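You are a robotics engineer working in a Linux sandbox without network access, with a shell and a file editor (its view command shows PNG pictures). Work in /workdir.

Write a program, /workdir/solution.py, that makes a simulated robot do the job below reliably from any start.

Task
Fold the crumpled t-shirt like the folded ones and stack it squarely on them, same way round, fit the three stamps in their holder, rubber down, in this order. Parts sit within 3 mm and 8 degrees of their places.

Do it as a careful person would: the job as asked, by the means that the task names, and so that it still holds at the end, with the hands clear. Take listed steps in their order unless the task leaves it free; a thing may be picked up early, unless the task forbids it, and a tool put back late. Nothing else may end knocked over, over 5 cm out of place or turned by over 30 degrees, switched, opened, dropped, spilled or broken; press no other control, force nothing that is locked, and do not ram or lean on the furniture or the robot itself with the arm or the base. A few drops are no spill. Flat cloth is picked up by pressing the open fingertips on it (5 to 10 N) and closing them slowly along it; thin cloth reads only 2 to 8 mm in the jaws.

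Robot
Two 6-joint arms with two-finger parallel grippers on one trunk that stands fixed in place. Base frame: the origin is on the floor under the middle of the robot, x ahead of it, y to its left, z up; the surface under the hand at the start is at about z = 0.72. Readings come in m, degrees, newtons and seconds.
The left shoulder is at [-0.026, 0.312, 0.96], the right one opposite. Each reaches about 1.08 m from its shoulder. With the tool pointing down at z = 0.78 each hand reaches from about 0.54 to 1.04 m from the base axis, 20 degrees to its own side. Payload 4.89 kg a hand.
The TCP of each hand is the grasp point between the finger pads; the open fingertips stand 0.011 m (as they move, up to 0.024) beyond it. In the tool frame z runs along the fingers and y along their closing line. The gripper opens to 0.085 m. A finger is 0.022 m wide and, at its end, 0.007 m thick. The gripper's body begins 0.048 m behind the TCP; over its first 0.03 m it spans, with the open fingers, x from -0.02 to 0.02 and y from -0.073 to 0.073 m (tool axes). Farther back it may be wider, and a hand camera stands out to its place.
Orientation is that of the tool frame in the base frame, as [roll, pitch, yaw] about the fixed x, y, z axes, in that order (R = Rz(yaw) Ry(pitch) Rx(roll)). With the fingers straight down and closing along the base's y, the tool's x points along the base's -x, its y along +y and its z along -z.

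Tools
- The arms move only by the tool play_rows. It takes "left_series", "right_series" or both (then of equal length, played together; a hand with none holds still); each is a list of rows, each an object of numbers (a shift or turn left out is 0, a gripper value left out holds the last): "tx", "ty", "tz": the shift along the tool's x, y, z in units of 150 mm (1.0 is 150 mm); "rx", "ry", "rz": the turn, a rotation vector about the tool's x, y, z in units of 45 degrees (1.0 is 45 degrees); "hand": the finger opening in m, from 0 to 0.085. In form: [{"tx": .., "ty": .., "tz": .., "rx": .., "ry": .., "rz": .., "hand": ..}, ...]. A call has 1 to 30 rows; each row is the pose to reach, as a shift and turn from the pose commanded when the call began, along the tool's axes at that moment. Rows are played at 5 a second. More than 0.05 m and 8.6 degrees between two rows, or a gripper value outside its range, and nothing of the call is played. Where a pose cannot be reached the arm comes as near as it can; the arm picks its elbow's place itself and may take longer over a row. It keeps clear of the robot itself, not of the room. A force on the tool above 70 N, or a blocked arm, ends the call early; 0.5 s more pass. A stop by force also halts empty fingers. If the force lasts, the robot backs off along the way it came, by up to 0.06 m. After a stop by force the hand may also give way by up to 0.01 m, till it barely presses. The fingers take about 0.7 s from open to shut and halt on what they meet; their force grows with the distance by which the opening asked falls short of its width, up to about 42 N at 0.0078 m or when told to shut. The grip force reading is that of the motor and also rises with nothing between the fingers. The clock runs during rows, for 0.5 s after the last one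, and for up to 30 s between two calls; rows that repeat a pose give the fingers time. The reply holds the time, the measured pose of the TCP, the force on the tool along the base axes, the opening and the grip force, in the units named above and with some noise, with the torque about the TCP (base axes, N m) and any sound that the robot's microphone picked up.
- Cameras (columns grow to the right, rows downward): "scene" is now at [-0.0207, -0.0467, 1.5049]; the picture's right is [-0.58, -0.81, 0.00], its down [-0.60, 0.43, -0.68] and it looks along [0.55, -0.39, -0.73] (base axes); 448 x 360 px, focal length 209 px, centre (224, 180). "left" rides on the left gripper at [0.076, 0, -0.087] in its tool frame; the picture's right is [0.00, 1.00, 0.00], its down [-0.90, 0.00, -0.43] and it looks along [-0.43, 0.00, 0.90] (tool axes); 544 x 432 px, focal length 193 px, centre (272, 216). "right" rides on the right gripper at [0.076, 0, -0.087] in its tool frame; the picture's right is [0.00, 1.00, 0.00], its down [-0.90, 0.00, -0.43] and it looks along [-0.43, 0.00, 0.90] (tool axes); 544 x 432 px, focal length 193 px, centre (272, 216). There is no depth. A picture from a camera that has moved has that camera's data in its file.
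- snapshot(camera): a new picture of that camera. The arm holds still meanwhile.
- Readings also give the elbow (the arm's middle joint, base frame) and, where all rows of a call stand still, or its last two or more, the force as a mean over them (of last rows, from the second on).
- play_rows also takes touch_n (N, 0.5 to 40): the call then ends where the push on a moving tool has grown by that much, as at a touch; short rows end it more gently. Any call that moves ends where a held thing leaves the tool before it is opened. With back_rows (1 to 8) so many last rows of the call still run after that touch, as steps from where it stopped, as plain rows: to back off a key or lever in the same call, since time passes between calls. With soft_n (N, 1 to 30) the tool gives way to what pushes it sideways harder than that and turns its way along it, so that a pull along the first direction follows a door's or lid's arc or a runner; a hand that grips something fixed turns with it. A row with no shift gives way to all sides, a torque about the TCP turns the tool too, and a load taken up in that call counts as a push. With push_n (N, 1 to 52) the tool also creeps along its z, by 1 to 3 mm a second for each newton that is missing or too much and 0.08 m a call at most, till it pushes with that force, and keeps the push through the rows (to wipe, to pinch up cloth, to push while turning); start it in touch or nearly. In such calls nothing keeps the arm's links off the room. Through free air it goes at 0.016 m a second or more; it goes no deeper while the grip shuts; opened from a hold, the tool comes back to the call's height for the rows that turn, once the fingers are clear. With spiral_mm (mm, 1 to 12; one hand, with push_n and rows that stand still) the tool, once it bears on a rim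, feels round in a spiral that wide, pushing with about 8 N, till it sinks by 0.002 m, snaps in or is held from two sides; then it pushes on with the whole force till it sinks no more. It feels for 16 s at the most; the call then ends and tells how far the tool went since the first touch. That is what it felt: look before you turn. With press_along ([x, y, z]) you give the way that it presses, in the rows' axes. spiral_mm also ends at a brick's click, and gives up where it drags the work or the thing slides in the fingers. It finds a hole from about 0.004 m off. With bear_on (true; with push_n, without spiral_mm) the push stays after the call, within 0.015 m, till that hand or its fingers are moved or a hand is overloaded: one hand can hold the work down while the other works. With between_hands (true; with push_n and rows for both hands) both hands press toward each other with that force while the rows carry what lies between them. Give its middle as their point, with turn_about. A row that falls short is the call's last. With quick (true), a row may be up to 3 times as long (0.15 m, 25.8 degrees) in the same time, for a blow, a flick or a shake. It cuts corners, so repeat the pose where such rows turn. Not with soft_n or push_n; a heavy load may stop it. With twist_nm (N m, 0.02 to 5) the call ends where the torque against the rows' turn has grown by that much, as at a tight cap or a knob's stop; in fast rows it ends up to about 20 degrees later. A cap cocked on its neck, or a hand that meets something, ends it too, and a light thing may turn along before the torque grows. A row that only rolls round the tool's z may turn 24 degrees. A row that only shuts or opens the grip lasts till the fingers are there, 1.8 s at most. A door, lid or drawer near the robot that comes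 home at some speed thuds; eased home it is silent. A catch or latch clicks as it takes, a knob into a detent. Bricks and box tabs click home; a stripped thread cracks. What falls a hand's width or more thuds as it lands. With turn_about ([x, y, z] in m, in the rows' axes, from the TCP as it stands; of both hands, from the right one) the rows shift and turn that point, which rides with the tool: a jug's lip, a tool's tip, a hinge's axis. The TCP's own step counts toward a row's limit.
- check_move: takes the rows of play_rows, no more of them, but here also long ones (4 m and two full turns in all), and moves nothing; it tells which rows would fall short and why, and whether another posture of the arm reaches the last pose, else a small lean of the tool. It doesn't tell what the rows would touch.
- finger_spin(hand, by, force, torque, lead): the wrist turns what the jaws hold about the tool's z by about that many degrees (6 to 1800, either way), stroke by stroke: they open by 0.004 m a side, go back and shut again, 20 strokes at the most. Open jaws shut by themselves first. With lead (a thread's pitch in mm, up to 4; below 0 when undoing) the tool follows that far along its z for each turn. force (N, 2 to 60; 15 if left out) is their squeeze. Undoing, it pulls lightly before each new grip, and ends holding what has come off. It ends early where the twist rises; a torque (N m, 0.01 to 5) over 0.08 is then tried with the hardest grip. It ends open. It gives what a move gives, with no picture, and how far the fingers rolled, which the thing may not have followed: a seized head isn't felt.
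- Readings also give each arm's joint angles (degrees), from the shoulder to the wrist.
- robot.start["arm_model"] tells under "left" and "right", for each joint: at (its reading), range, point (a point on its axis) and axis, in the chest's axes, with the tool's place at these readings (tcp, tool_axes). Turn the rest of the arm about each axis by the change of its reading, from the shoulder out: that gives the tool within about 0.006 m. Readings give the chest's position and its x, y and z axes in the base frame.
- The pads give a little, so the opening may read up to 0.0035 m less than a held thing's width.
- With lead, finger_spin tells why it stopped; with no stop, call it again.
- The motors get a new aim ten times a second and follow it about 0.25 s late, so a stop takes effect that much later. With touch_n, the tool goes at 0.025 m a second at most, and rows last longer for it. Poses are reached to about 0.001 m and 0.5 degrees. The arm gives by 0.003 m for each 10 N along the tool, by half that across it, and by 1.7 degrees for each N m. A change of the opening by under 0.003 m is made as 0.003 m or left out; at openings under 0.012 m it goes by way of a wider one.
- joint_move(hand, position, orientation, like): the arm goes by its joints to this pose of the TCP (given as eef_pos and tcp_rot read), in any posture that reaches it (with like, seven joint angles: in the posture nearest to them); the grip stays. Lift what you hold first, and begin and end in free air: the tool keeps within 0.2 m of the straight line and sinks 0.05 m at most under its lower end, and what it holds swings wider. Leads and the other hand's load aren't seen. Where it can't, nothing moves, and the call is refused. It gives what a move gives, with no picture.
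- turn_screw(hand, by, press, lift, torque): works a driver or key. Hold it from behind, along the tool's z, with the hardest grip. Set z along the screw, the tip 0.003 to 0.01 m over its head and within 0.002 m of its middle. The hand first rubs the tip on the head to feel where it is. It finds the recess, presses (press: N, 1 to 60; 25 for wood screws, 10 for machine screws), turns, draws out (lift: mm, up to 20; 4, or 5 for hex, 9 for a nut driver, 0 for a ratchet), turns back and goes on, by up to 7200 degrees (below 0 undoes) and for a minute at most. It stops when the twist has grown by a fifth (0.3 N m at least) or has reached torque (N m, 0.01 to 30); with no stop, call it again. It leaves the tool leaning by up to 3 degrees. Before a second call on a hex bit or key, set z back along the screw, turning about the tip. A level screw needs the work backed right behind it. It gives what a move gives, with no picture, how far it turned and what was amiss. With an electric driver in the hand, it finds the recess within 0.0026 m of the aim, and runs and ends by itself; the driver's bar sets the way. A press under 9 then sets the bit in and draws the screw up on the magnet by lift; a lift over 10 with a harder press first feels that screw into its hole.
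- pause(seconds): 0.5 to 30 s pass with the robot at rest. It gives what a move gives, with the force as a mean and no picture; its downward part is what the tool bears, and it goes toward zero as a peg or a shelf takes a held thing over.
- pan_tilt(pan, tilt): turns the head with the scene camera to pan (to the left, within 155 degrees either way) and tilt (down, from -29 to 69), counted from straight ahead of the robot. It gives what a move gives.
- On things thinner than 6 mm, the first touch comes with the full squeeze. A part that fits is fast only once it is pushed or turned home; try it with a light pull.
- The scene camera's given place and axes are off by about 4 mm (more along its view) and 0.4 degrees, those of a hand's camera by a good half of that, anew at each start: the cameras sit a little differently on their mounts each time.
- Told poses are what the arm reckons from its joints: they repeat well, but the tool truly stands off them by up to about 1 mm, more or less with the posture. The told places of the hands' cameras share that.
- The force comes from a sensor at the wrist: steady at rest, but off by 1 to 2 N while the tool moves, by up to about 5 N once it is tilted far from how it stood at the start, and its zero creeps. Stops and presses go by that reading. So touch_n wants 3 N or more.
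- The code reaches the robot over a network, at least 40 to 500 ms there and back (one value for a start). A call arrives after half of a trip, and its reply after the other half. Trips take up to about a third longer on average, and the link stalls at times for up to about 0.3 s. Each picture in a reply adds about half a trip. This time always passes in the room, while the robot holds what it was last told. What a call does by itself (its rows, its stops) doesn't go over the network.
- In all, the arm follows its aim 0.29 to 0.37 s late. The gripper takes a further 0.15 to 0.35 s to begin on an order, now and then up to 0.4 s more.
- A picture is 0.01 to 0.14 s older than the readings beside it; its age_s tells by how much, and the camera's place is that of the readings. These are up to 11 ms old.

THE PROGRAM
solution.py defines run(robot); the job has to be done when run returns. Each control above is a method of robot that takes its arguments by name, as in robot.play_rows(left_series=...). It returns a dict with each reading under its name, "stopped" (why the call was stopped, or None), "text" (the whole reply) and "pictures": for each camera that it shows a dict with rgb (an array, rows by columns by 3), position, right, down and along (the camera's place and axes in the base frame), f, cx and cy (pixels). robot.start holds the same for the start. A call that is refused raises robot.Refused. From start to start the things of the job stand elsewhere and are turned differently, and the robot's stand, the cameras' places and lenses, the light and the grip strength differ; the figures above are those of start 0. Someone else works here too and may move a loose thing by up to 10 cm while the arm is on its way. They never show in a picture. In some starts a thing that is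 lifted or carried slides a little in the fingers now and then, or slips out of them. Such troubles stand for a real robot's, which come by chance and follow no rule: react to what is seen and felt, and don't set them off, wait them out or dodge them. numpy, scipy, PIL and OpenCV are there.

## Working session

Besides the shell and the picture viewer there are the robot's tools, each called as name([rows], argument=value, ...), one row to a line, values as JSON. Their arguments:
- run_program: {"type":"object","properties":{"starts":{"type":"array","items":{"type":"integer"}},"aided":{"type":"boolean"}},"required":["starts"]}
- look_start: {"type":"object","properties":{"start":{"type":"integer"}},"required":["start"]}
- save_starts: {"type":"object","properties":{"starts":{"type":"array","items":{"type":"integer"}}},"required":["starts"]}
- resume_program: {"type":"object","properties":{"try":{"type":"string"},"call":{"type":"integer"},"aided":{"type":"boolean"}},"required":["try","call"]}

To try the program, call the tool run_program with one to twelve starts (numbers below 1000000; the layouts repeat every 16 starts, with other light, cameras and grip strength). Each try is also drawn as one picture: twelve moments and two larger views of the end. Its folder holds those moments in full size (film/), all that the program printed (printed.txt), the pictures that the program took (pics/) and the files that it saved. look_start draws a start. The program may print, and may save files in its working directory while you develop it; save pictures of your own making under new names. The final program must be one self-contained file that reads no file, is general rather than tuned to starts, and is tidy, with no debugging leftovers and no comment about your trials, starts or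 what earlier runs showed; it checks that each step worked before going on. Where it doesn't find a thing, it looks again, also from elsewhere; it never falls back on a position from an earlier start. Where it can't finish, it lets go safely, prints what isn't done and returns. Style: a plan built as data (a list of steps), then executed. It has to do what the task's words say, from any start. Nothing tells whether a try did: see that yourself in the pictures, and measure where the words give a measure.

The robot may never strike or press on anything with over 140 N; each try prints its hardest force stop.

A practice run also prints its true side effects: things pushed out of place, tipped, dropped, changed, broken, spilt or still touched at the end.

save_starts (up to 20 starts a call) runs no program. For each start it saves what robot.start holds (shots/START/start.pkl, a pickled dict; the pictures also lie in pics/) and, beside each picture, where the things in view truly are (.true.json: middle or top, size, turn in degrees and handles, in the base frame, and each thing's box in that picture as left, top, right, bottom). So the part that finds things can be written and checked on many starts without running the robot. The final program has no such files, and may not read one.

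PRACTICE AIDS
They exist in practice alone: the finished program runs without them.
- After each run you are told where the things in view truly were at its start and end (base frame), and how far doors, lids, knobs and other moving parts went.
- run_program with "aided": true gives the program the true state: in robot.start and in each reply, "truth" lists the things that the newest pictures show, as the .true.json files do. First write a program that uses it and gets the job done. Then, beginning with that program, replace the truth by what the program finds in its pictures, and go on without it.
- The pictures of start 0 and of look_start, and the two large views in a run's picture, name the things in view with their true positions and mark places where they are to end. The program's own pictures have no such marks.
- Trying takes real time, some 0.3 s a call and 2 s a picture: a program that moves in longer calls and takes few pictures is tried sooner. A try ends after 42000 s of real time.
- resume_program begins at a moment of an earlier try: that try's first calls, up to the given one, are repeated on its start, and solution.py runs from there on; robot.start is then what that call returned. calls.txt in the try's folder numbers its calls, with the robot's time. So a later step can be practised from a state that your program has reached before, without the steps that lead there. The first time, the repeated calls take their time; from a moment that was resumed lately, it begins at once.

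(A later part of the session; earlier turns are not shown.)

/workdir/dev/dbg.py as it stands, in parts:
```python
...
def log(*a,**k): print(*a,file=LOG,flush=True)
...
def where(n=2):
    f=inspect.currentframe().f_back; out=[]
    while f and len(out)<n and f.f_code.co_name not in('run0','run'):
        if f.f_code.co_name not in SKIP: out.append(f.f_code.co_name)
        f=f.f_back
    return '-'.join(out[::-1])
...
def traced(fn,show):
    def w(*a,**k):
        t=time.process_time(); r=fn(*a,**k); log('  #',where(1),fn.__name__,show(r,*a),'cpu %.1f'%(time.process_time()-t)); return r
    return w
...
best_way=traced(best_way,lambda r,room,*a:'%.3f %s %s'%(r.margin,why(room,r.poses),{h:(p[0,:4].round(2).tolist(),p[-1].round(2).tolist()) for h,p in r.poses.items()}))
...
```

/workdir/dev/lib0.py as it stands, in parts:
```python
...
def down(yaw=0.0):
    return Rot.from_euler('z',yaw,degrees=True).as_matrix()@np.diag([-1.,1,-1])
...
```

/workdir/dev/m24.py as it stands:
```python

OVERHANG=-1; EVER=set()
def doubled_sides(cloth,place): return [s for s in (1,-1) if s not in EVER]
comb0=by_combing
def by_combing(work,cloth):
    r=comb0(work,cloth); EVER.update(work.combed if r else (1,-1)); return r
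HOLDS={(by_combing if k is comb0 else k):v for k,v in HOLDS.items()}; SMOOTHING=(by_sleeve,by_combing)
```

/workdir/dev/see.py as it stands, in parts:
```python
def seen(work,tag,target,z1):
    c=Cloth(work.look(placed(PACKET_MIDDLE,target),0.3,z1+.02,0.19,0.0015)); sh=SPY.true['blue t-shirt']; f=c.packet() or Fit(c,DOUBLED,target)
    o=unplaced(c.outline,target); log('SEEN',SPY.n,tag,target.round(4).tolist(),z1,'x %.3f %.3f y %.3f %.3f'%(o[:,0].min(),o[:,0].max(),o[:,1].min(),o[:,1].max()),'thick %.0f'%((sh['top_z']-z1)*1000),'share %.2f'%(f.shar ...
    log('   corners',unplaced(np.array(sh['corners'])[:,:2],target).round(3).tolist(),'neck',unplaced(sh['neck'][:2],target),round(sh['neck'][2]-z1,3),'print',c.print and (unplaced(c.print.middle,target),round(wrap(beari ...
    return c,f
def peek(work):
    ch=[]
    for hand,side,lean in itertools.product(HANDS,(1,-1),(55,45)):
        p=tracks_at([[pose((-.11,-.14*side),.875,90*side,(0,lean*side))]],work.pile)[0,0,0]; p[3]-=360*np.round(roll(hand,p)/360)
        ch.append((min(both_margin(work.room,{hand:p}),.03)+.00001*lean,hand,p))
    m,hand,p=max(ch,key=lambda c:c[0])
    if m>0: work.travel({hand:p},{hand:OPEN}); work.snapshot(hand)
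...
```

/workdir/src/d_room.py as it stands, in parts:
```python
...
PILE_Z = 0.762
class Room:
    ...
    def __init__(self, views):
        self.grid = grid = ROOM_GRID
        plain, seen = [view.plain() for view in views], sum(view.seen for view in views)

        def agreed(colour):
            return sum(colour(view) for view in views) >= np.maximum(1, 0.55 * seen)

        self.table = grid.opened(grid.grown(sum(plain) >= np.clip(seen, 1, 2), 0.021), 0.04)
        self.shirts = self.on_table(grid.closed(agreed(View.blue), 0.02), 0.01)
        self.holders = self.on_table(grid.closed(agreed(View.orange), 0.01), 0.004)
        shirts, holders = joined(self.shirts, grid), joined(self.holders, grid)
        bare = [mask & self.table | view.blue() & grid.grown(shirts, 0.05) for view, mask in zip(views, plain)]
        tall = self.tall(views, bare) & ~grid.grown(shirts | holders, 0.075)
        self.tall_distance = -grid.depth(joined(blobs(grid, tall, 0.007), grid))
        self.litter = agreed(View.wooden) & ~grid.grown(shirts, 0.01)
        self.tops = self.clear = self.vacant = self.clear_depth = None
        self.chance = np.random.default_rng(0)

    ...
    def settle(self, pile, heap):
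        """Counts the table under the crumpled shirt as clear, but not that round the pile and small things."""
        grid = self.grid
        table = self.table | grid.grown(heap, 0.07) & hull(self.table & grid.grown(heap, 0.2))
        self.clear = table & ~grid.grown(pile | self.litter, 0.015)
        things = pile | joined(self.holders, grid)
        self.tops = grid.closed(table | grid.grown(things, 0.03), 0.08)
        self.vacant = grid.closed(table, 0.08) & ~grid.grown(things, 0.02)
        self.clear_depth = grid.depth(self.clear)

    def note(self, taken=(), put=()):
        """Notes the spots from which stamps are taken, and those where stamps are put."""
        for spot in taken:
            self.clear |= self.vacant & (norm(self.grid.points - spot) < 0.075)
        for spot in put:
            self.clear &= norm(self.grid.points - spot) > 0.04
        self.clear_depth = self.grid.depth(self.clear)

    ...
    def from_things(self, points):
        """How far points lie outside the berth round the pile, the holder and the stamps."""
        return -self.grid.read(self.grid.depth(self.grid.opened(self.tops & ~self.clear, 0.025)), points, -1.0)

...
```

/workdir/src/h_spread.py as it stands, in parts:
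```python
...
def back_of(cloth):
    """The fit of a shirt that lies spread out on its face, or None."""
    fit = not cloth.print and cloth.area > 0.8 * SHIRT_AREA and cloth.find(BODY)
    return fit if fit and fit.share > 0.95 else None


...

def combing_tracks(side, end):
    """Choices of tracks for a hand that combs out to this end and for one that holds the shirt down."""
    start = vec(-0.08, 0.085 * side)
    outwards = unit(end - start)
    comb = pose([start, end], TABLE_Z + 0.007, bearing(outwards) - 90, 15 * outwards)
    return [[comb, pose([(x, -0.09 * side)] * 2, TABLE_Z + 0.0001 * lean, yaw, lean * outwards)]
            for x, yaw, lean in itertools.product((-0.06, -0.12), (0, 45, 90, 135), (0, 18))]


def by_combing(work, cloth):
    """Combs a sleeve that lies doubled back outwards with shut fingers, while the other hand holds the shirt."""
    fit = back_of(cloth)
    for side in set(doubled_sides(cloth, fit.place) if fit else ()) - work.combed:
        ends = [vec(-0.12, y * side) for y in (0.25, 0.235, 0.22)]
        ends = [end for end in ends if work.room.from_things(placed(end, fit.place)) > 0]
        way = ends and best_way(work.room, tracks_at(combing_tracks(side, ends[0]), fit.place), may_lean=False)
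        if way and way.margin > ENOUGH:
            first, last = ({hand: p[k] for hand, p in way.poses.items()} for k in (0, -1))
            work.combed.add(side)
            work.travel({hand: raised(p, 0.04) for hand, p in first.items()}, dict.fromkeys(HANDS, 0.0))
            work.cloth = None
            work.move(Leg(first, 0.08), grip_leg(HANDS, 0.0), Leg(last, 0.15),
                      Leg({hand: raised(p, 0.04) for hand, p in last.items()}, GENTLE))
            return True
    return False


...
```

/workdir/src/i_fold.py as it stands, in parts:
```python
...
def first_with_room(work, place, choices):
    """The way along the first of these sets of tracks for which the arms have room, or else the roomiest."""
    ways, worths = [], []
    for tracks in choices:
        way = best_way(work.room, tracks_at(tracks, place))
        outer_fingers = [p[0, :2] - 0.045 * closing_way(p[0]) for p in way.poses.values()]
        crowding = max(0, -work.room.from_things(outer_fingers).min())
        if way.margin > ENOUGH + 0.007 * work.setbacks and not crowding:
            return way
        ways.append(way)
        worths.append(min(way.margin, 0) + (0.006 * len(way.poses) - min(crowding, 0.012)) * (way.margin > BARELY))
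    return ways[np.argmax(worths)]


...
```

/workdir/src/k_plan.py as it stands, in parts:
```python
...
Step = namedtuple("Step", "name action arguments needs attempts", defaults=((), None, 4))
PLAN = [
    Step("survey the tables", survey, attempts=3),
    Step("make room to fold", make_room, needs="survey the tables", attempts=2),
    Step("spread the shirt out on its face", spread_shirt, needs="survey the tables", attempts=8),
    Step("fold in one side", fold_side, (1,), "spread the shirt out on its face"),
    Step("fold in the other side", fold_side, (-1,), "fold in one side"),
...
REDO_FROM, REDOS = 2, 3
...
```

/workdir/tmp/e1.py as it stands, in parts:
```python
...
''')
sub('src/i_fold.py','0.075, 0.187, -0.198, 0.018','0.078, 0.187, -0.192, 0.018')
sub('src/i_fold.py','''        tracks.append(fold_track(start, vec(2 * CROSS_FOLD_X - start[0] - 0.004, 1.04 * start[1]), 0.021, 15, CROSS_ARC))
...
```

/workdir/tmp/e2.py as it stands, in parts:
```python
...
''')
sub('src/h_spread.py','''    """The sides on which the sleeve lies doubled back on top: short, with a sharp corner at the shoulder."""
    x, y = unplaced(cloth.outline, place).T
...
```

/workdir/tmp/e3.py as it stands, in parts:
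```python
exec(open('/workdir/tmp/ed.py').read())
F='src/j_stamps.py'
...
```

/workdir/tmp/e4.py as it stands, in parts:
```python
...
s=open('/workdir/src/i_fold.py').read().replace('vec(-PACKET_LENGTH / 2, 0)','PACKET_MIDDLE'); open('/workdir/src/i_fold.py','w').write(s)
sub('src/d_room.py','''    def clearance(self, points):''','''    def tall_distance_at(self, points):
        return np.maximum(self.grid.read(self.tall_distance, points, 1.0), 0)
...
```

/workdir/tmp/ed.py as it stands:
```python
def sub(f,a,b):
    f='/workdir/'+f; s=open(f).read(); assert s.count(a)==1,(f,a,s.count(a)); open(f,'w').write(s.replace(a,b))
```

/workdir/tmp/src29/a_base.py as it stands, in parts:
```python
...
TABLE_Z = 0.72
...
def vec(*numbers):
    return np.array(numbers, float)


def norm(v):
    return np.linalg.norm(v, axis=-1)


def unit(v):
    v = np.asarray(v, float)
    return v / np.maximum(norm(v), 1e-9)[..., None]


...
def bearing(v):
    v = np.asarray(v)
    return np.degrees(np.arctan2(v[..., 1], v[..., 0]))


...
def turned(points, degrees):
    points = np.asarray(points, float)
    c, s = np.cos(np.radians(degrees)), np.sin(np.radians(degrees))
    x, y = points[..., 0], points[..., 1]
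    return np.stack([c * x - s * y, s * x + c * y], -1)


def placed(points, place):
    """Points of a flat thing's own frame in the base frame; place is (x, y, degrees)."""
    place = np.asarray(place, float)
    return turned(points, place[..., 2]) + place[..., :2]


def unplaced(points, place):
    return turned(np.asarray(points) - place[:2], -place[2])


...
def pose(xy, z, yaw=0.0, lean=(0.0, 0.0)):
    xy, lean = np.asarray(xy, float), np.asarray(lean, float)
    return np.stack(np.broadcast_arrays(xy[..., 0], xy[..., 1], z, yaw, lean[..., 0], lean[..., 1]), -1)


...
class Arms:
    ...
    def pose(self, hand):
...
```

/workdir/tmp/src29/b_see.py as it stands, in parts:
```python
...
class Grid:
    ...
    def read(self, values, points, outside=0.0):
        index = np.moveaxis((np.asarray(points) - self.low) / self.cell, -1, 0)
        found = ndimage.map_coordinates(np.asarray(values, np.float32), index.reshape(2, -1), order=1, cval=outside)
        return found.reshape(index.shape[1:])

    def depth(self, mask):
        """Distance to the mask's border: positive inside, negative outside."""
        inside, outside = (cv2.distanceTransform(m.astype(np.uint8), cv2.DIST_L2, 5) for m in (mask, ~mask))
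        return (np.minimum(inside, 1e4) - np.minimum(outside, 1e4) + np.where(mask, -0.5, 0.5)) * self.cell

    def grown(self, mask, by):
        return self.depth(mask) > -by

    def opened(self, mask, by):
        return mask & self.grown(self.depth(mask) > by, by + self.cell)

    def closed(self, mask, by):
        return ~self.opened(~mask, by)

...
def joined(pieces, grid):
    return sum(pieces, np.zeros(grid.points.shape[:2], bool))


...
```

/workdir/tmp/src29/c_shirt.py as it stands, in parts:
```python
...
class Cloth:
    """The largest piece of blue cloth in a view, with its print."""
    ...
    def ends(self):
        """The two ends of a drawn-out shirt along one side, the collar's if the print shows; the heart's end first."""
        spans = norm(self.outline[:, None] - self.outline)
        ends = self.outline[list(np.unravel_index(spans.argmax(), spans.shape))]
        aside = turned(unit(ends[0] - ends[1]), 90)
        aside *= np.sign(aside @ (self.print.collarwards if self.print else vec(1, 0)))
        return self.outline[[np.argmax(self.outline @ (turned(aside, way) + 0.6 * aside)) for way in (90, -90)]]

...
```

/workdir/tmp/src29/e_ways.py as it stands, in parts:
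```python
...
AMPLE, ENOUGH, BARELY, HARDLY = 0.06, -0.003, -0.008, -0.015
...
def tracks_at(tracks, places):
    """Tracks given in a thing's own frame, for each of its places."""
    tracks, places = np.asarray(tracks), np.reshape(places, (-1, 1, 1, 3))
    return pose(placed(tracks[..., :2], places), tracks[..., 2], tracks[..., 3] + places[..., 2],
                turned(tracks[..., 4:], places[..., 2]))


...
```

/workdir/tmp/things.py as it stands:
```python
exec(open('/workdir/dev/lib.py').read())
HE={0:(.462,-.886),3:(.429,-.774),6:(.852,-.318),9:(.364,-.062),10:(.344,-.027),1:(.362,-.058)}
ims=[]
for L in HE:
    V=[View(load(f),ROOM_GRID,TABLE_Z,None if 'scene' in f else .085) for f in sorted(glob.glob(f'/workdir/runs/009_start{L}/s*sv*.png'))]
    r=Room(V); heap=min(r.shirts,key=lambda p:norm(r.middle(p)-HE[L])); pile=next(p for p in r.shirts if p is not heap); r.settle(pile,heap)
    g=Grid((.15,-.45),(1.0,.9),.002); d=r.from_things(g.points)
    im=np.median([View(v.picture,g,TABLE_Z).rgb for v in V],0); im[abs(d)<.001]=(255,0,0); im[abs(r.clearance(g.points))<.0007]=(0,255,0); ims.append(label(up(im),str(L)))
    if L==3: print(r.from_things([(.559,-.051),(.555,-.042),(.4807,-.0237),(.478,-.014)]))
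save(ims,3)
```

View /workdir/tmp/a.png

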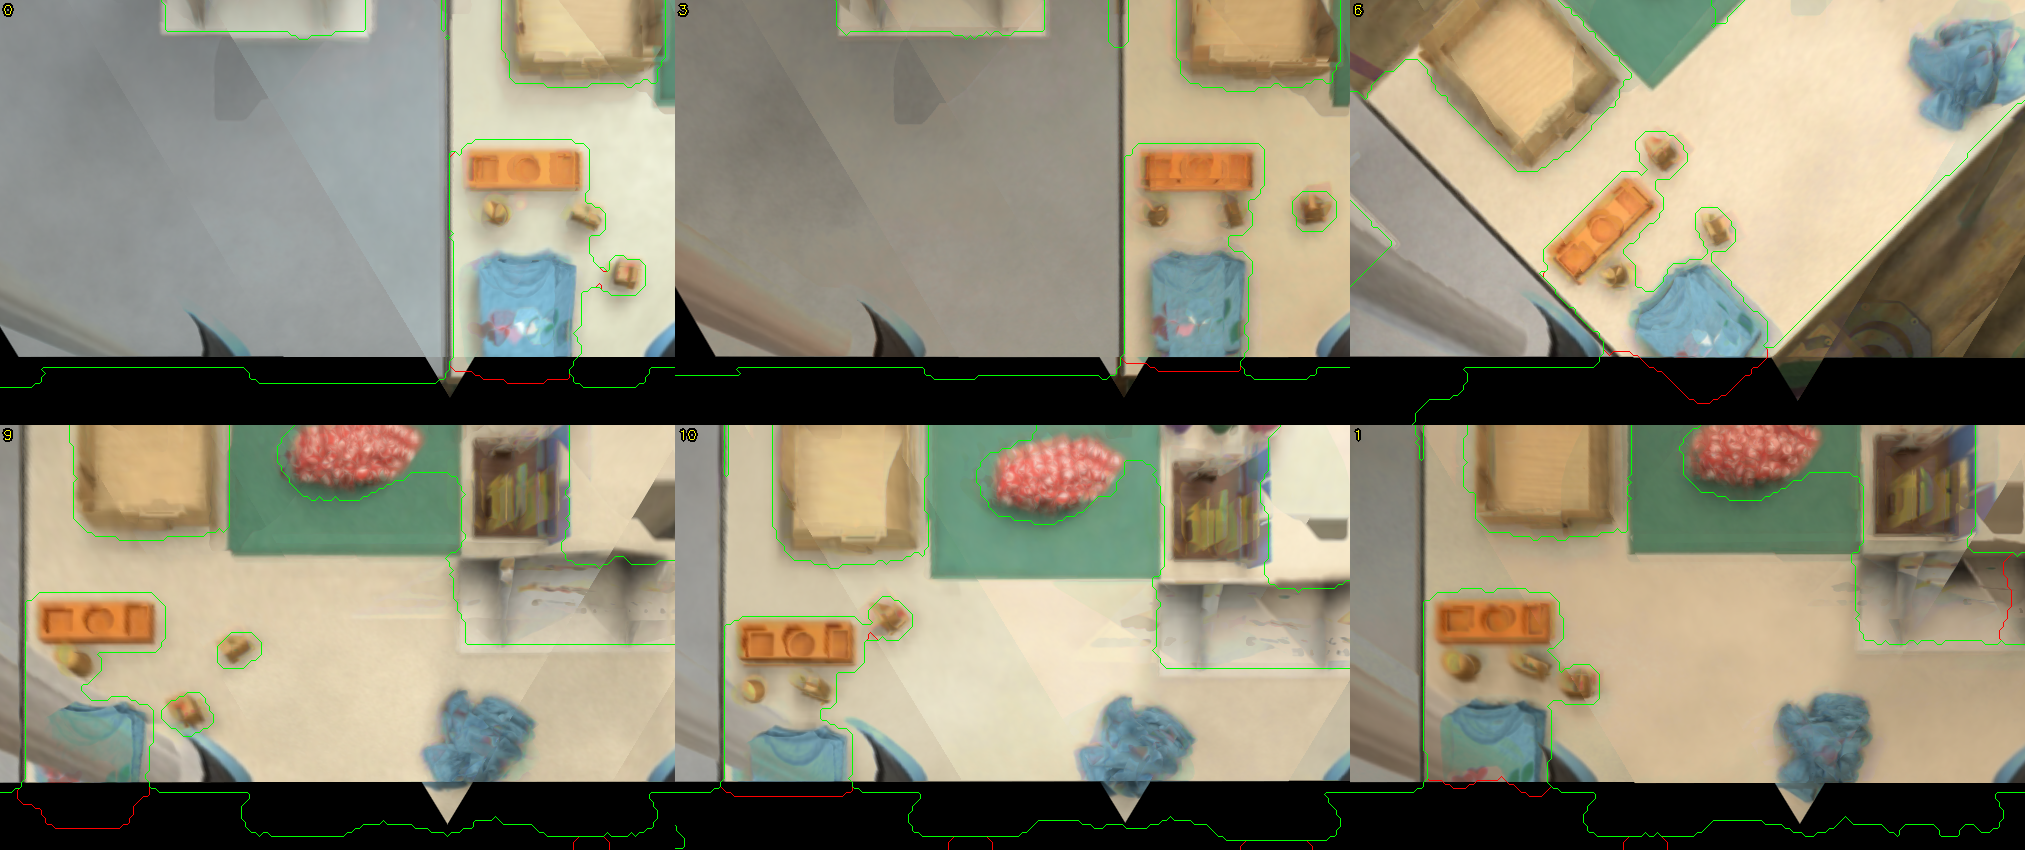

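```bash
cd /workdir; python - <<'E'
exec(open('/workdir/tmp/ed.py').read())
sub('src/d_room.py','self.tops = self.clear = self.vacant = self.clear_depth = None','self.things = self.clear = self.vacant = self.clear_depth = None')
sub('src/d_room.py','''        self.clear = table & ~grid.grown(pile | self.litter, 0.015)
        things = pile | joined(self.holders, grid)
        self.tops = grid.closed(table | grid.grown(things, 0.03), 0.08)
        self.vacant = grid.closed(table, 0.08) & ~grid.grown(things, 0.02)
''','''        self.things = pile | self.litter
        self.clear = table & ~grid.grown(self.things, 0.015)
        self.vacant = grid.closed(table, 0.08) & ~grid.grown(pile | joined(self.holders, grid), 0.02)
''')
sub('src/d_room.py','''            self.clear |= self.vacant & (norm(self.grid.points - spot) < 0.075)
        for spot in put:
''','''            freed = self.vacant & (norm(self.grid.points - spot) < 0.075)
            self.things, self.clear = self.things & ~freed, self.clear | freed
        for spot in put:
            self.things |= norm(self.grid.points - spot) < 0.025
''')
sub('src/d_room.py','''        """How far points lie outside the berth round the pile, the holder and the stamps."""
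        return -self.grid.read(self.grid.depth(self.grid.opened(self.tops & ~self.clear, 0.025)), points, -1.0)''','''        """How far points lie from the pile, the holder and the stamps."""
        return -self.grid.read(self.grid.depth(self.things), points, -1.0)''')
sub('src/i_fold.py','crowding = max(0, -work.room.from_things(outer_fingers).min())','crowding = max(0, 0.008 - work.room.from_things(outer_fingers).min())')
sub('src/h_spread.py','from_things(placed(end, fit.place)) > 0]','from_things(placed(end, fit.place)) > 0.012]')
sub('dev/m24.py','EVER.update(work.combed if r else (1,-1))','EVER.update(work.combed if r or not back_of(cloth) else (1,-1))')
E
sed -i 's/abs(d)<.001/abs(d-.008)<.001/' tmp/things.py; python tmp/things.py && echo built; sh dev/build.sh dev/dbg.py dev/m24.py; NOISE=1 SEED=3 sh dev/mockall.sh 3 9 6 10; for L in 3 9 6 10; do echo L$L; grep -E "(by_combing) best_way" tmp/mock$L/log.txt | cut -c1-250; done
```

```text
[-0.0044  0.0049  0.0348  0.044 ]
built
2205 solution.py
== 3 draw_:33 broad:15 lay_f:34 by_co:3 by_co:2 first:41 first:10 first:26 pat_d:76 tuck_:97 tuck_:121 stamp:111 stamp:93 stamp:103  0W  t 342.4
== 9 stamp:88 draw_:64 broad:22 lay_f:19 by_co:-23 by_co:-106 first:14 first:-8 first:2 first:14 squar:105 pat_d:65 tuck_:191 tuck_:24 stamp:90 stamp:118  0W  t 371.0
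== 6 stamp:60 stamp:79 draw_:30 broad:26 lay_f:29 by_co:51 by_co:59 first:31 first:31 first:-80 first:-73 first:-46 first:69 first:-30 first:-64 first:-37  0W  t 402.6
== 10 stamp:49 draw_:64 broad:36 lay_f:21 by_co:-9 by_co:-103 first:19 first:2 first:7 pat_d:19 tuck_:149 tuck_:-50 stamp:106 stamp:122 stamp:106  0W  t 354.2
L3
  # by_combing best_way 0.003 lnear@1.0:3,apart@0.0:37 {'right': ([0.39, 0.12, 0.75, 27.52], [0.47, -0.03, 0.75, 27.52, 6.93, -13.3]), 'left': ([0.39, 0.3, 0.74, -31.1], [0.39, 0.3, 0.74, -31.1, 8.32, -15.96])} cpu 0.2
  # by_combing best_way 0.002 lnear@1.0:2,apart@0.0:70 {'left': ([0.36, 0.27, 0.75, 0.45], [0.35, 0.44, 0.75, 0.45, -0.12, 15.0]), 'right': ([0.38, 0.1, 0.74, 104.07], [0.38, 0.1, 0.74, 104.07, -0.14, 18.0])} cpu 0.1
L9
  # by_combing best_way -0.023 lnear@0.0:-23,apart@0.0:19 {'right': ([0.34, 0.12, 0.75, 38.27], [0.44, -0.01, 0.75, 38.27, 9.29, -11.78]), 'left': ([0.3, 0.29, 0.74, 24.65], [0.3, 0.29, 0.74, 24.65, 0.0, 0.0])} cpu 0.1
  # by_combing best_way -0.106 apart@0.8:-106,rself@1.0:-24 {'right': ([0.27, 0.27, 0.75, 191.02], [0.24, 0.43, 0.75, 191.02, -2.87, 14.72]), 'left': ([0.38, 0.13, 0.74, -20.35], [0.38, 0.13, 0.74, -20.35, 0.0, 0.0])} cpu 0.1
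L6
  # by_combing best_way 0.051 apart@0.0:70,lroll@0.0:112 {'right': ([0.52, 0.01, 0.75, -4.96], [0.51, -0.14, 0.75, -4.96, -1.3, -14.94]), 'left': ([0.56, 0.19, 0.74, -109.89], [0.56, 0.19, 0.74, -109.89, -1.56, -17.93])} cpu 0.2
  # by_combing best_way 0.059 ltall@1.0:60,apart@0.0:69 {'left': ([0.57, 0.16, 0.75, -33.51], [0.67, 0.3, 0.75, -33.51, 8.28, 12.51]), 'right': ([0.55, -0.02, 0.74, 115.12], [0.55, -0.02, 0.74, 115.12, 9.94, 15.01])} cpu 0.2
L10
  # by_combing best_way -0.009 lnear@0.0:-9,apart@0.0:17 {'right': ([0.34, 0.12, 0.75, 33.78], [0.43, -0.02, 0.75, 33.78, 8.34, -12.47]), 'left': ([0.32, 0.29, 0.74, 20.15], [0.32, 0.29, 0.74, 20.15, 0.0, 0.0])} cpu 0.1
  # by_combing best_way -0.103 apart@0.2:-97,rself@1.0:-14 {'right': ([0.28, 0.27, 0.75, 186.52], [0.26, 0.44, 0.75, 186.52, -1.7, 14.9]), 'left': ([0.32, 0.1, 0.74, -24.85], [0.32, 0.1, 0.74, -24.85, 0.0, 0.0])} cpu 0.1
```

```bash
cd /workdir; python - <<'E'
exec(open('/workdir/tmp/ed.py').read())
s=open('src/h_spread.py').read()
a=s.index('def combing_tracks'); b=s.index('def by_combing')
s=s[:a]+'''def skimming(spots, height, yaw, lean):
    """Poses of the shut fingertips at which their lowest corner is so high above the table."""
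    return pose(spots, TABLE_Z + height + abs(np.sin(np.radians(turned(lean, -yaw)))) @ (0.011, 0.007), yaw, lean)


def combing_tracks(side, end):
    """Choices of tracks for a hand that combs out to this end and for one that holds the shirt down."""
    start = vec(-0.08, 0.085 * side)
    outwards = unit(end - start)
    leans = [out * outwards + (collarwards, 0) for out in (15, 0) for collarwards in (0, 15, 28)]
    combs = [skimming([start, end], 0.0055, bearing(outwards) - 90, lean) for lean in leans]
    holds = [skimming([(x, -0.09 * side)] * 2, 0, yaw, lean) for x in (-0.07, -0.12) for yaw in (0, 90) for lean in leans]
    return list(itertools.product(combs, holds))


'''+s[b:]
open('src/h_spread.py','w').write(s)
E
sh dev/build.sh dev/dbg.py dev/m24.py; NOISE=1 SEED=3 sh dev/mockall.sh 3 9 1 10; for L in 3 9 1 10; do echo L$L; grep -E "(by_combing) best_way" tmp/mock$L/log.txt | cut -c1-250; done
```

```text
2211 solution.py
== 3 draw_:33 broad:15 lay_f:34 by_co:80 by_co:80 first:41 first:10 first:26 pat_d:76 tuck_:97 tuck_:121 stamp:111 stamp:93 stamp:103  0W  t 342.4
== 9 stamp:88 draw_:64 broad:22 lay_f:19 by_co:55 by_co:21 first:14 first:-8 first:2 first:14 squar:105 pat_d:65 tuck_:191 tuck_:24 stamp:90 stamp:118  0W  t 396.2
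== 1 draw_:47 broad:24 lay_f:22 by_co:69 by_co:80 first:25 first:0 first:23 squar:61 pat_d:18 tuck_:106 tuck_:1 stamp:77 stamp:118 stamp:103  0W  t 344.0
== 10 stamp:49 draw_:64 broad:36 lay_f:21 by_co:34 by_co:48 first:20 first:4 first:7 pat_d:19 tuck_:149 tuck_:-51 stamp:106 stamp:122 stamp:106  0W  t 379.4
L3
  # by_combing best_way 0.080 apart@0.0:80,rself@0.0:103 {'right': ([0.4, 0.12, 0.75, 27.52], [0.48, -0.03, 0.75, 27.52, -14.56, -3.6]), 'left': ([0.4, 0.3, 0.75, -76.1], [0.4, 0.3, 0.75, -76.1, -20.25, -20.03])} cpu 0.1
  # by_combing best_way 0.080 apart@0.0:80,rself@0.0:119 {'left': ([0.37, 0.28, 0.75, 0.45], [0.37, 0.45, 0.75, 0.45, -27.16, -6.81]), 'right': ([0.44, 0.11, 0.75, 104.07], [0.44, 0.11, 0.75, 104.07, -0.12, 15.0])} cpu 0.1
L9
  # by_combing best_way 0.055 rself@0.0:56,rtall@1.0:70 {'right': ([0.34, 0.12, 0.75, 38.27], [0.44, -0.02, 0.75, 38.27, 0.0, -0.0]), 'left': ([0.31, 0.3, 0.74, -65.35], [0.31, 0.3, 0.74, -65.35, -25.45, -11.68])} cpu 0.1
  # by_combing best_way 0.021 lnear@1.0:21,lself@1.0:47 {'left': ([0.28, 0.27, 0.75, 11.09], [0.25, 0.44, 0.75, 11.09, -28.32, 3.01]), 'right': ([0.33, 0.1, 0.75, 114.72], [0.33, 0.1, 0.75, 114.72, -2.89, 14.72])} cpu 0.1
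L1
  # by_combing best_way 0.069 rtall@1.0:69,rself@0.0:75 {'right': ([0.34, 0.13, 0.75, 18.61], [0.39, -0.03, 0.75, 18.61, -14.94, -1.3]), 'left': ([0.37, 0.32, 0.75, -85.01], [0.37, 0.32, 0.75, -85.01, -23.11, -16.65])} cpu 0.1
  # by_combing best_way 0.080 apart@0.0:80,rself@0.0:84 {'left': ([0.33, 0.3, 0.75, -8.69], [0.36, 0.47, 0.75, -8.69, -27.9, -2.41]), 'right': ([0.33, 0.12, 0.75, 94.94], [0.33, 0.12, 0.75, 94.94, -12.68, 13.54])} cpu 0.1
L10
  # by_combing best_way 0.034 rtall@1.0:34,rself@0.0:57 {'right': ([0.34, 0.11, 0.75, 33.78], [0.43, -0.03, 0.75, 33.78, 0.0, -0.0]), 'left': ([0.32, 0.3, 0.75, -69.85], [0.32, 0.3, 0.75, -69.85, -17.95, -22.11])} cpu 0.1
  # by_combing best_way 0.048 lnear@0.8:48,lself@0.8:65 {'left': ([0.29, 0.28, 0.75, 6.28], [0.27, 0.45, 0.75, 6.28, -26.33, -9.54]), 'right': ([0.33, 0.1, 0.75, 109.91], [0.33, 0.1, 0.75, 109.91, -1.64, 14.91])} cpu 0.1
```

```bash
cd /workdir; python - <<'E'
exec(open('/workdir/tmp/ed.py').read())
sub('src/h_spread.py','''    """Choices of tracks for a hand that combs out to this end and for one that holds the shirt down."""''','''    """Choices of tracks for a hand that combs out to this end and one that holds the shirt down, and their merits."""''')
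sub('src/h_spread.py','''    return list(itertools.product(combs, holds))
''','''    tracks = np.array(list(itertools.product(combs, holds)))
    return tracks, 0.03 - 0.0004 * tracks[:, :, 0, 4].sum(-1)
''')
sub('src/h_spread.py','''        way = ends and best_way(work.room, tracks_at(combing_tracks(side, ends[0]), fit.place), may_lean=False)
        if way and way.margin > ENOUGH:
''','''        if not ends:
            continue
        tracks, merits = combing_tracks(side, ends[0])
        way = best_way(work.room, tracks_at(tracks, fit.place), merits, may_lean=False)
        if way.margin > ENOUGH:
''')
E
sh dev/build.sh dev/dbg.py dev/m24.py; NOISE=1 SEED=4 sh dev/mockall.sh 4 13; for L in 4 13; do echo L$L; grep -E "(by_combing) best_way" tmp/mock$L/log.txt | cut -c1-250; done; grep -A4 "by_combing best_way" tmp/mock4/log.txt | head -5 | cut -c1-200
cat > dev/e24.py <<'E'

CAP=110; REDOS=1; OVERHANG=.006
def laid(work): seen(work,'laid',work.pile,PILE_Z)
def patted(work): seen(work,'pats',work.pile,PILE_Z)
def tucked(work): seen(work,'tuck',work.pile,PILE_Z); peek(work)
names=[s.name for s in PLAN]
PLAN.insert(names.index('check the stack'),Step('see3',tucked,needs='stack the shirt on the pile',attempts=1))
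PLAN.insert(names.index('tuck in its sides'),Step('see2',patted,needs='stack the shirt on the pile',attempts=1))
PLAN.insert(names.index('square it up'),Step('see1',laid,needs='stack the shirt on the pile',attempts=1))
Cloth.collar_aside=traced(Cloth.collar_aside,lambda r,*a:'%.3f'%r)
doubled0=doubled_sides; FORCED=set()
def doubled_sides(cloth,place):
    real=doubled0(cloth,place)
    if where(1)!='by_combing' and 'by_combing' not in where(2): return real or ([1] if not FORCED and short(cloth,place) else [])
    FORCED.add(1); log('  # doubled',real,short(cloth,place)); return real or short(cloth,place)
def short(cloth,place):
    y=unplaced(cloth.outline,place)[:,1]; return [s for s in (1,-1) if (s*y).max()<.215]
E
sh dev/build.sh dev/dbg.py dev/see.py dev/e24.py; NOISE=1 SEED=4 sh dev/mockall.sh 3 1
```

```text
2215 solution.py
== 4 draw_:28 broad:31 lay_f:22 by_co:62 by_co:79 first:26 first:-325 first:-304 first:-249 first:179 first:-146 first:-171 first:-155 first:56 first:22 pat_d:79  0W  t 353.6
== 13 stamp:145 stamp:94 draw_:72 broad:24 lay_f:20 by_co:-32 by_co:5 by_co:-31 first:-15 first:-26 first:9 first:-27 first:-7 first:-1 first:3 squar:180  0W  t 404.6
L4
  # by_combing best_way 0.062 lroll@0.0:66,rself@0.0:77 {'right': ([0.44, 0.24, 0.75, -6.21], [0.42, 0.07, 0.75, -6.21, -0.0, 0.0]), 'left': ([0.53, 0.39, 0.75, -109.84], [0.53, 0.39, 0.75, -109.84, -1.62, -14.91])} cpu 0.1
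  # by_combing best_way 0.079 apart@0.0:79,rself@0.0:95 {'left': ([0.49, 0.4, 0.75, -33.56], [0.59, 0.54, 0.75, -33.56, -0.0, 0.0]), 'right': ([0.47, 0.21, 0.75, 70.07], [0.47, 0.21, 0.75, 70.07, 8.29, 12.5])} cpu 0.1
L13
  # by_combing best_way -0.032 rtall@1.0:-32,apart@0.0:57 {'right': ([0.41, 0.04, 0.75, 58.27], [0.55, -0.05, 0.75, 58.27, 12.76, -7.89]), 'left': ([0.33, 0.19, 0.74, -45.36], [0.33, 0.19, 0.74, -45.36, -10.67, -10.54])} cpu 0.1
  # by_combing best_way 0.005 lself@1.0:5,lnear@1.0:9 {'left': ([0.31, 0.16, 0.75, -148.99], [0.22, 0.3, 0.75, -148.99, -27.65, -6.82]), 'right': ([0.42, 0.02, 0.75, 134.64], [0.42, 0.02, 0.75, 134.64, -7.73, 12.86])} cpu 0.1
  # by_combing best_way -0.031 rtall@1.0:-31,apart@0.0:57 {'right': ([0.41, 0.04, 0.75, 57.99], [0.55, -0.05, 0.75, 57.99, 12.72, -7.95]), 'left': ([0.33, 0.19, 0.74, -45.64], [0.33, 0.19, 0.74, -45.64, -10.72, -10.49])} cpu 0.1
  # by_combing best_way 0.062 lroll@0.0:66,rself@0.0:77 {'right': ([0.44, 0.24, 0.75, -6.21], [0.42, 0.07, 0.75, -6.21, -0.0, 0.0]), 'left': ([0.53, 0.39, 0.75, -109.84], [0.53, 0.39, 0.75, -109.84, -
48 by_combing left=18 right=18 real 0 t 93.8  l [0.5346, 0.3936, 0.7864] F[0.0, 0.0, 0.0] g0.004/15 r [0.437, 0.2364, 0.7895] F[0.0, 0.0, 0.0] g0.004/15
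49 by_combing left=13 right=13 real 0 t 97.4  l [0.5346, 0.3936, 0.7864] F[0.0, 0.0, 0.0] g0.004/15 r [0.4186, 0.0676, 0.7895] F[0.0, 0.0, 0.0] g0.004/15
50 look left=15 right=15 real 0 t 101.4  l [0.5913, 0.2711, 1.258] F[0.0, 0.0, 0.0] g0.085/15 r [0.02, -0.77, 1.2] F[0.0, 0.0, 0.0] g0.004/15
51 snap left find_shirt-look 0.21 0.838
2245 solution.py
== 3 draw_:33 broad:15 lay_f:34 first:25 first:-24 first:-28 first:19 first:19 pat_d:76 tuck_:104 stamp:111 stamp:93 stamp:103  0W  t 323.6
== 1 draw_:47 broad:24 lay_f:22 first:29 first:4 first:19 squar:113 pat_d:18 stamp:77 stamp:118 stamp:103  0W  t 317.2
```

```bash
cd /workdir; python - <<'E'
exec(open('/workdir/tmp/ed.py').read())
sub('src/h_spread.py','0.03 - 0.0004 * tracks[:, :, 0, 4].sum(-1)','0.03 - norm(tracks[:, :, 0, 4:] - 15 * outwards) @ (0.0006, 0.0002)')
E
sh dev/build.sh dev/dbg.py dev/m24.py; NOISE=1 SEED=4 sh dev/mockall.sh 4 1; for L in 4 1; do echo L$L; grep -E "(by_combing) best_way" tmp/mock$L/log.txt | cut -c1-250; done; sh dev/build.sh dev/dbg.py dev/see.py dev/e24.py
```

```text
2215 solution.py
== 4 draw_:28 broad:31 lay_f:22 by_co:47 by_co:48 first:26 first:-325 first:-304 first:-249 first:179 first:-146 first:-171 first:-155 first:56 first:22 pat_d:79  0W  t 353.6
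== 1 draw_:47 broad:24 lay_f:22 by_co:51 by_co:47 first:28 first:2 first:19 squar:113 pat_d:18 tuck_:106 tuck_:1 stamp:77 stamp:118 stamp:103  0W  t 342.6
L4
  # by_combing best_way 0.047 apart@0.0:47,rself@0.2:72 {'right': ([0.44, 0.24, 0.75, -6.21], [0.42, 0.07, 0.75, -6.21, -1.62, -14.91]), 'left': ([0.55, 0.39, 0.75, -19.84], [0.55, 0.39, 0.75, -19.84, -27.96, -5.41])} cpu 0.1
  # by_combing best_way 0.048 apart@0.0:67,rself@0.0:95 {'left': ([0.49, 0.39, 0.75, -33.56], [0.59, 0.53, 0.75, -33.56, 8.29, 12.5]), 'right': ([0.47, 0.21, 0.75, 70.07], [0.47, 0.21, 0.75, 70.07, 8.29, 12.5])} cpu 0.1
L1
  # by_combing best_way 0.051 rself@0.0:52,lnear@1.0:70 {'right': ([0.34, 0.14, 0.75, 18.69], [0.4, -0.02, 0.75, 18.69, 0.0, -0.0]), 'left': ([0.37, 0.32, 0.75, -84.94], [0.37, 0.32, 0.75, -84.94, -10.13, -15.53])} cpu 0.1
  # by_combing best_way 0.047 lnear@0.8:56,apart@0.0:67 {'left': ([0.33, 0.3, 0.75, -8.51], [0.36, 0.47, 0.75, -8.51, -12.72, 13.5]), 'right': ([0.38, 0.13, 0.75, 95.12], [0.38, 0.13, 0.75, 95.12, 2.22, 14.83])} cpu 0.2
2245 solution.py
```

run_program(starts=[147,149,148,150,146,140], aided=true)

```text
start 147: the program ran to its end; ended at 533 s after 165 calls; force stops 0; side effects: pt tee is still touched; picture: runs/031_start147/film.png
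truly, at the start (base frame, m): blue t-shirt middle [0.429, -0.774, 0.755], its own corners (two of the hem, then the upper outer ends) [[0.385, -0.789, 0.723], [0.427, -0.787, 0.721], [0.488, -0.835, 0.721], [0.388, -0.678, 0.721]], the middle of its top edge [0.478, -0.749, 0.727], 21% lying open; square stamp middle [0.573, -0.381, 0.736], turned 99.0 degrees; round stamp middle [0.568, -0.068, 0.736], turned -85.0 degrees; oblong stamp middle [0.571, -0.22, 0.736], turned 106.0 degrees; folded blue t-shirt middle [0.383, -0.147, 0.751], turned -89.0 degrees; folded blue t-shirt middle [0.394, -0.154, 0.73], turned -91.0 degrees
truly, at the end (base frame, m): blue t-shirt middle [0.392, 0.227, 0.732], its own corners (two of the hem, then the upper outer ends) [[0.283, 0.266, 0.725], [0.288, 0.183, 0.722], [0.383, 0.243, 0.739], [0.405, 0.271, 0.721]], the middle of its top edge [0.295, 0.193, 0.722], 25% lying open; square stamp middle [0.573, -0.381, 0.736], turned 99.0 degrees; round stamp middle [0.568, -0.068, 0.736], turned -85.0 degrees; oblong stamp middle [0.571, -0.22, 0.736], turned 106.0 degrees; folded blue t-shirt middle [0.383, -0.147, 0.751], turned -89.0 degrees
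fold in the other side: the fingers caught no cloth
CRASH

start 149: the program ran to its end; ended at 460 s after 183 calls; force stops 0; side effects: none; picture: runs/031_start149/film.png
truly, at the start (base frame, m): blue t-shirt middle [0.376, -0.895, 0.755], its own corners (two of the hem, then the upper outer ends) [[0.33, -0.886, 0.723], [0.367, -0.905, 0.721], [0.397, -0.978, 0.721], [0.388, -0.792, 0.721]], the middle of its top edge [0.431, -0.898, 0.726], 20% lying open; square stamp middle [0.674, -0.326, 0.736], turned 61.0 degrees; round stamp middle [0.574, -0.062, 0.736], turned -96.0 degrees; oblong stamp middle [0.574, -0.209, 0.736], turned 69.0 degrees; folded blue t-shirt middle [0.383, -0.147, 0.751], turned -89.0 degrees; folded blue t-shirt middle [0.394, -0.154, 0.73], turned -91.0 degrees
truly, at the end (base frame, m): blue t-shirt middle [0.378, -0.145, 0.775], its own corners (two of the hem, then the upper outer ends) [[0.467, -0.102, 0.763], [0.46, -0.2, 0.765], [0.405, -0.189, 0.771], [0.417, -0.101, 0.771]], the middle of its top edge [0.496, -0.143, 0.763], 27% lying open; square stamp middle [0.656, -0.075, 0.742], turned 90.0 degrees; round stamp middle [0.655, -0.155, 0.742], turned -96.0 degrees; oblong stamp middle [0.655, -0.229, 0.742], turned 91.0 degrees
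All steps are done.

start 148: the program ran to its end; ended at 526 s after 194 calls; force stops 0; side effects: none; picture: runs/031_start148/film.png
truly, at the start (base frame, m): blue t-shirt middle [0.363, -0.822, 0.755], its own corners (two of the hem, then the upper outer ends) [[0.317, -0.821, 0.723], [0.356, -0.833, 0.721], [0.398, -0.9, 0.721], [0.357, -0.718, 0.721]], the middle of its top edge [0.417, -0.815, 0.726], 21% lying open; square stamp middle [0.486, -0.327, 0.736], turned 167.0 degrees; round stamp middle [0.578, -0.001, 0.736], turned 61.0 degrees; oblong stamp middle [0.574, -0.116, 0.736], turned 7.0 degrees; folded blue t-shirt middle [0.385, -0.129, 0.751], turned -84.0 degrees; folded blue t-shirt middle [0.399, -0.132, 0.73], turned -87.0 degrees
truly, at the end (base frame, m): blue t-shirt middle [0.379, -0.133, 0.775], its own corners (two of the hem, then the upper outer ends) [[0.462, -0.067, 0.775], [0.466, -0.176, 0.764], [0.397, -0.155, 0.777], [0.392, -0.092, 0.775]], the middle of its top edge [0.498, -0.125, 0.762], 29% lying open; square stamp middle [0.654, -0.026, 0.742], turned 180.0 degrees; round stamp middle [0.655, -0.105, 0.742], turned 61.0 degrees; oblong stamp middle [0.654, -0.18, 0.742], turned 90.0 degrees
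fold in the other side: the fingers caught no cloth
All steps are done.

start 150: the program ran to its end; ended at 521 s after 217 calls; force stops 0; side effects: none; picture: runs/031_start150/film.png
truly, at the start (base frame, m): blue t-shirt middle [0.852, -0.318, 0.755], its own corners (two of the hem, then the upper outer ends) [[0.816, -0.346, 0.723], [0.854, -0.331, 0.721], [0.928, -0.357, 0.721], [0.783, -0.24, 0.721]], the middle of its top edge [0.891, -0.279, 0.726], 21% lying open; square stamp middle [0.684, 0.273, 0.736], turned -48.0 degrees; round stamp middle [0.445, 0.363, 0.736], turned -51.0 degrees; oblong stamp middle [0.535, 0.168, 0.736], turned -61.0 degrees; folded blue t-shirt middle [0.339, 0.203, 0.751], turned -44.0 degrees; folded blue t-shirt middle [0.352, 0.205, 0.73], turned -46.0 degrees; gift crate middle [0.845, 0.548, 0.741], turned 135.0 degrees
truly, at the end (base frame, m): blue t-shirt middle [0.322, 0.193, 0.775], its own corners (two of the hem, then the upper outer ends) [[0.351, 0.276, 0.765], [0.423, 0.205, 0.77], [0.33, 0.186, 0.773], [0.306, 0.245, 0.778]], the middle of its top edge [0.408, 0.279, 0.763], 29% lying open; square stamp middle [0.481, 0.445, 0.742], turned -45.0 degrees; round stamp middle [0.537, 0.388, 0.742], turned -51.0 degrees; oblong stamp middle [0.589, 0.336, 0.742], turned -44.0 degrees
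All steps are done.

start 146: the program ran to its end; ended at 726 s after 265 calls; force stops 0; side effects: none; picture: runs/031_start146/film.png
truly, at the start (base frame, m): blue t-shirt middle [0.385, -0.039, 0.755], its own corners (two of the hem, then the upper outer ends) [[0.339, -0.042, 0.723], [0.379, -0.051, 0.721], [0.426, -0.114, 0.721], [0.372, 0.064, 0.721]], the middle of its top edge [0.439, -0.029, 0.726], 21% lying open; square stamp middle [0.56, 0.57, 0.736], turned -78.0 degrees; round stamp middle [0.568, 0.74, 0.736], turned -101.0 degrees; oblong stamp middle [0.68, 0.457, 0.736], turned 18.0 degrees; folded blue t-shirt middle [0.382, 0.668, 0.751], turned -86.0 degrees; folded blue t-shirt middle [0.395, 0.663, 0.73], turned -89.0 degrees; gift crate leaflet middle [0.691, -0.28, 0.853], turned 90.0 degrees; short divider middle [0.88, -0.125, 0.751], turned 180.0 degrees
truly, at the end (base frame, m): blue t-shirt middle [0.375, 0.653, 0.775], its own corners (two of the hem, then the upper outer ends) [[0.454, 0.737, 0.768], [0.461, 0.622, 0.768], [0.423, 0.614, 0.773], [0.401, 0.632, 0.769]], the middle of its top edge [0.487, 0.667, 0.763], 27% lying open; square stamp middle [0.655, 0.725, 0.742], turned -90.0 degrees; round stamp middle [0.655, 0.645, 0.742], turned -101.0 degrees; oblong stamp middle [0.654, 0.571, 0.742], turned 90.0 degrees
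fit the square stamp: the square stamp is not where it was seen
All steps are done.

start 140: the program ran to its end; ended at 642 s after 204 calls; force stops 0; side effects: pt tee is still touched; picture: runs/031_start140/film.png
truly, at the start (base frame, m): blue t-shirt middle [0.462, -0.009, 0.755], its own corners (two of the hem, then the upper outer ends) [[0.416, -0.017, 0.723], [0.458, -0.021, 0.721], [0.512, -0.078, 0.721], [0.436, 0.092, 0.721]], the middle of its top edge [0.514, 0.009, 0.727], 20% lying open; square stamp middle [0.504, 0.436, 0.736], turned 160.0 degrees; round stamp middle [0.575, 0.737, 0.736], turned -90.0 degrees; oblong stamp middle [0.585, 0.549, 0.736], turned 137.0 degrees; folded blue t-shirt middle [0.383, 0.653, 0.751], turned -89.0 degrees; folded blue t-shirt middle [0.394, 0.646, 0.73], turned -91.0 degrees; gift crate leaflet middle [0.691, -0.28, 0.853], turned 90.0 degrees; short divider middle [0.88, -0.125, 0.751], turned 180.0 degrees; short divider middle [0.88, -0.185, 0.751], turned 180.0 degrees
truly, at the end (base frame, m): blue t-shirt middle [0.362, -0.182, 1.095], its own corners (two of the hem, then the upper outer ends) [[0.277, -0.191, 0.871], [0.271, -0.149, 0.941], [0.375, -0.124, 1.172], [0.336, -0.234, 1.046]], the middle of its top edge [0.39, -0.189, 1.293], 12% lying open; square stamp middle [0.652, 0.86, 0.736], turned 180.0 degrees; round stamp middle [0.575, 0.737, 0.736], turned -90.0 degrees; oblong stamp middle [0.585, 0.549, 0.736], turned 137.0 degrees
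CRASH
```

```bash
cd /workdir; grep -E "SEEN|PRINT|Error" runs/031*/log.txt | cut -c15-185; N=10 K=.003 python dev/seq.py 31 147 140 146 && echo built
```

```text
140/log.txt:    if t-T0>CAP*60: raise RuntimeError('time cap')
140/log.txt:RuntimeError: time cap
146/log.txt:SEEN 178 laid [0.4878, 0.6766, 3.9031] 0.762 x -0.217 -0.002 y -0.104 0.088 thick 36 share 0.98 fit [ 0.003 -0.005] 2.0 [0.382, 0.668, 0.751] -86.0
146/log.txt:SEEN 189 pats [0.4878, 0.6766, 3.9031] 0.762 x -0.218 -0.001 y -0.104 0.088 thick 35 share 0.98 fit [ 0.002 -0.005] 2.0 [0.382, 0.668, 0.751] -86.0
146/log.txt:SEEN 195 tuck [0.4878, 0.6766, 3.9031] 0.762 x -0.218 -0.001 y -0.104 0.089 thick 35 share 0.99 fit [ 0.003 -0.004] 2.2 [0.382, 0.668, 0.751] -86.0
146/log.txt:PRINT fit the square stamp: the square stamp is not where it was seen
146/log.txt:PRINT All steps are done.
147/log.txt:PRINT fold in the other side: the fingers caught no cloth
147/log.txt:    if t-T0>CAP*60: raise RuntimeError('time cap')
147/log.txt:RuntimeError: time cap
148/log.txt:PRINT fold in the other side: the fingers caught no cloth
148/log.txt:SEEN 115 laid [0.4909, -0.1158, 6.5325] 0.762 x -0.218 0.002 y -0.099 0.094 thick 34 share 0.96 fit [0.005 0.001] 1.2 [0.385, -0.129, 0.751] -84.0
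148/log.txt:SEEN 126 pats [0.4909, -0.1158, 6.5325] 0.762 x -0.218 0.003 y -0.099 0.094 thick 34 share 0.95 fit [0.005 0.001] 1.2 [0.385, -0.129, 0.751] -84.0
148/log.txt:SEEN 132 tuck [0.4909, -0.1158, 6.5325] 0.762 x -0.217 0.004 y -0.098 0.095 thick 34 share 0.96 fit [0.005 0.001] 1.3 [0.385, -0.129, 0.751] -84.0
148/log.txt:PRINT All steps are done.
149/log.txt:SEEN 96 laid [0.4907, -0.1455, 1.2667] 0.762 x -0.216 0.006 y -0.102 0.088 thick 36 share 0.99 fit [ 0.003 -0.013] -4.5 [0.383, -0.147, 0.751] -89.0
149/log.txt:SEEN 115 pats [0.4907, -0.1455, 1.2667] 0.762 x -0.214 0.006 y -0.092 0.095 thick 39 share 1.00 fit [ 0.006 -0.001] -1.8 [0.383, -0.147, 0.751] -89.0
149/log.txt:SEEN 119 tuck [0.4907, -0.1455, 1.2667] 0.762 x -0.214 0.006 y -0.092 0.095 thick 39 share 1.00 fit [ 0.006 -0.   ] -1.3 [0.383, -0.147, 0.751] -89.0
149/log.txt:PRINT All steps are done.
150/log.txt:SEEN 139 laid [0.4114, 0.2803, 46.4723] 0.762 x -0.225 -0.005 y -0.093 0.109 thick 35 share 1.00 fit [-0.005  0.006] 1.2 [0.339, 0.202, 0.751] -44.0
150/log.txt:SEEN 150 pats [0.4114, 0.2803, 46.4723] 0.762 x -0.225 -0.004 y -0.094 0.108 thick 35 share 0.99 fit [-0.005  0.006] 1.4 [0.339, 0.202, 0.751] -44.0
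150/log.txt:SEEN 154 tuck [0.4114, 0.2803, 46.4723] 0.762 x -0.225 -0.004 y -0.094 0.108 thick 35 share 1.00 fit [-0.004  0.006] 1.4 [0.339, 0.202, 0.751] -44.0
150/log.txt:PRINT All steps are done.
built
```

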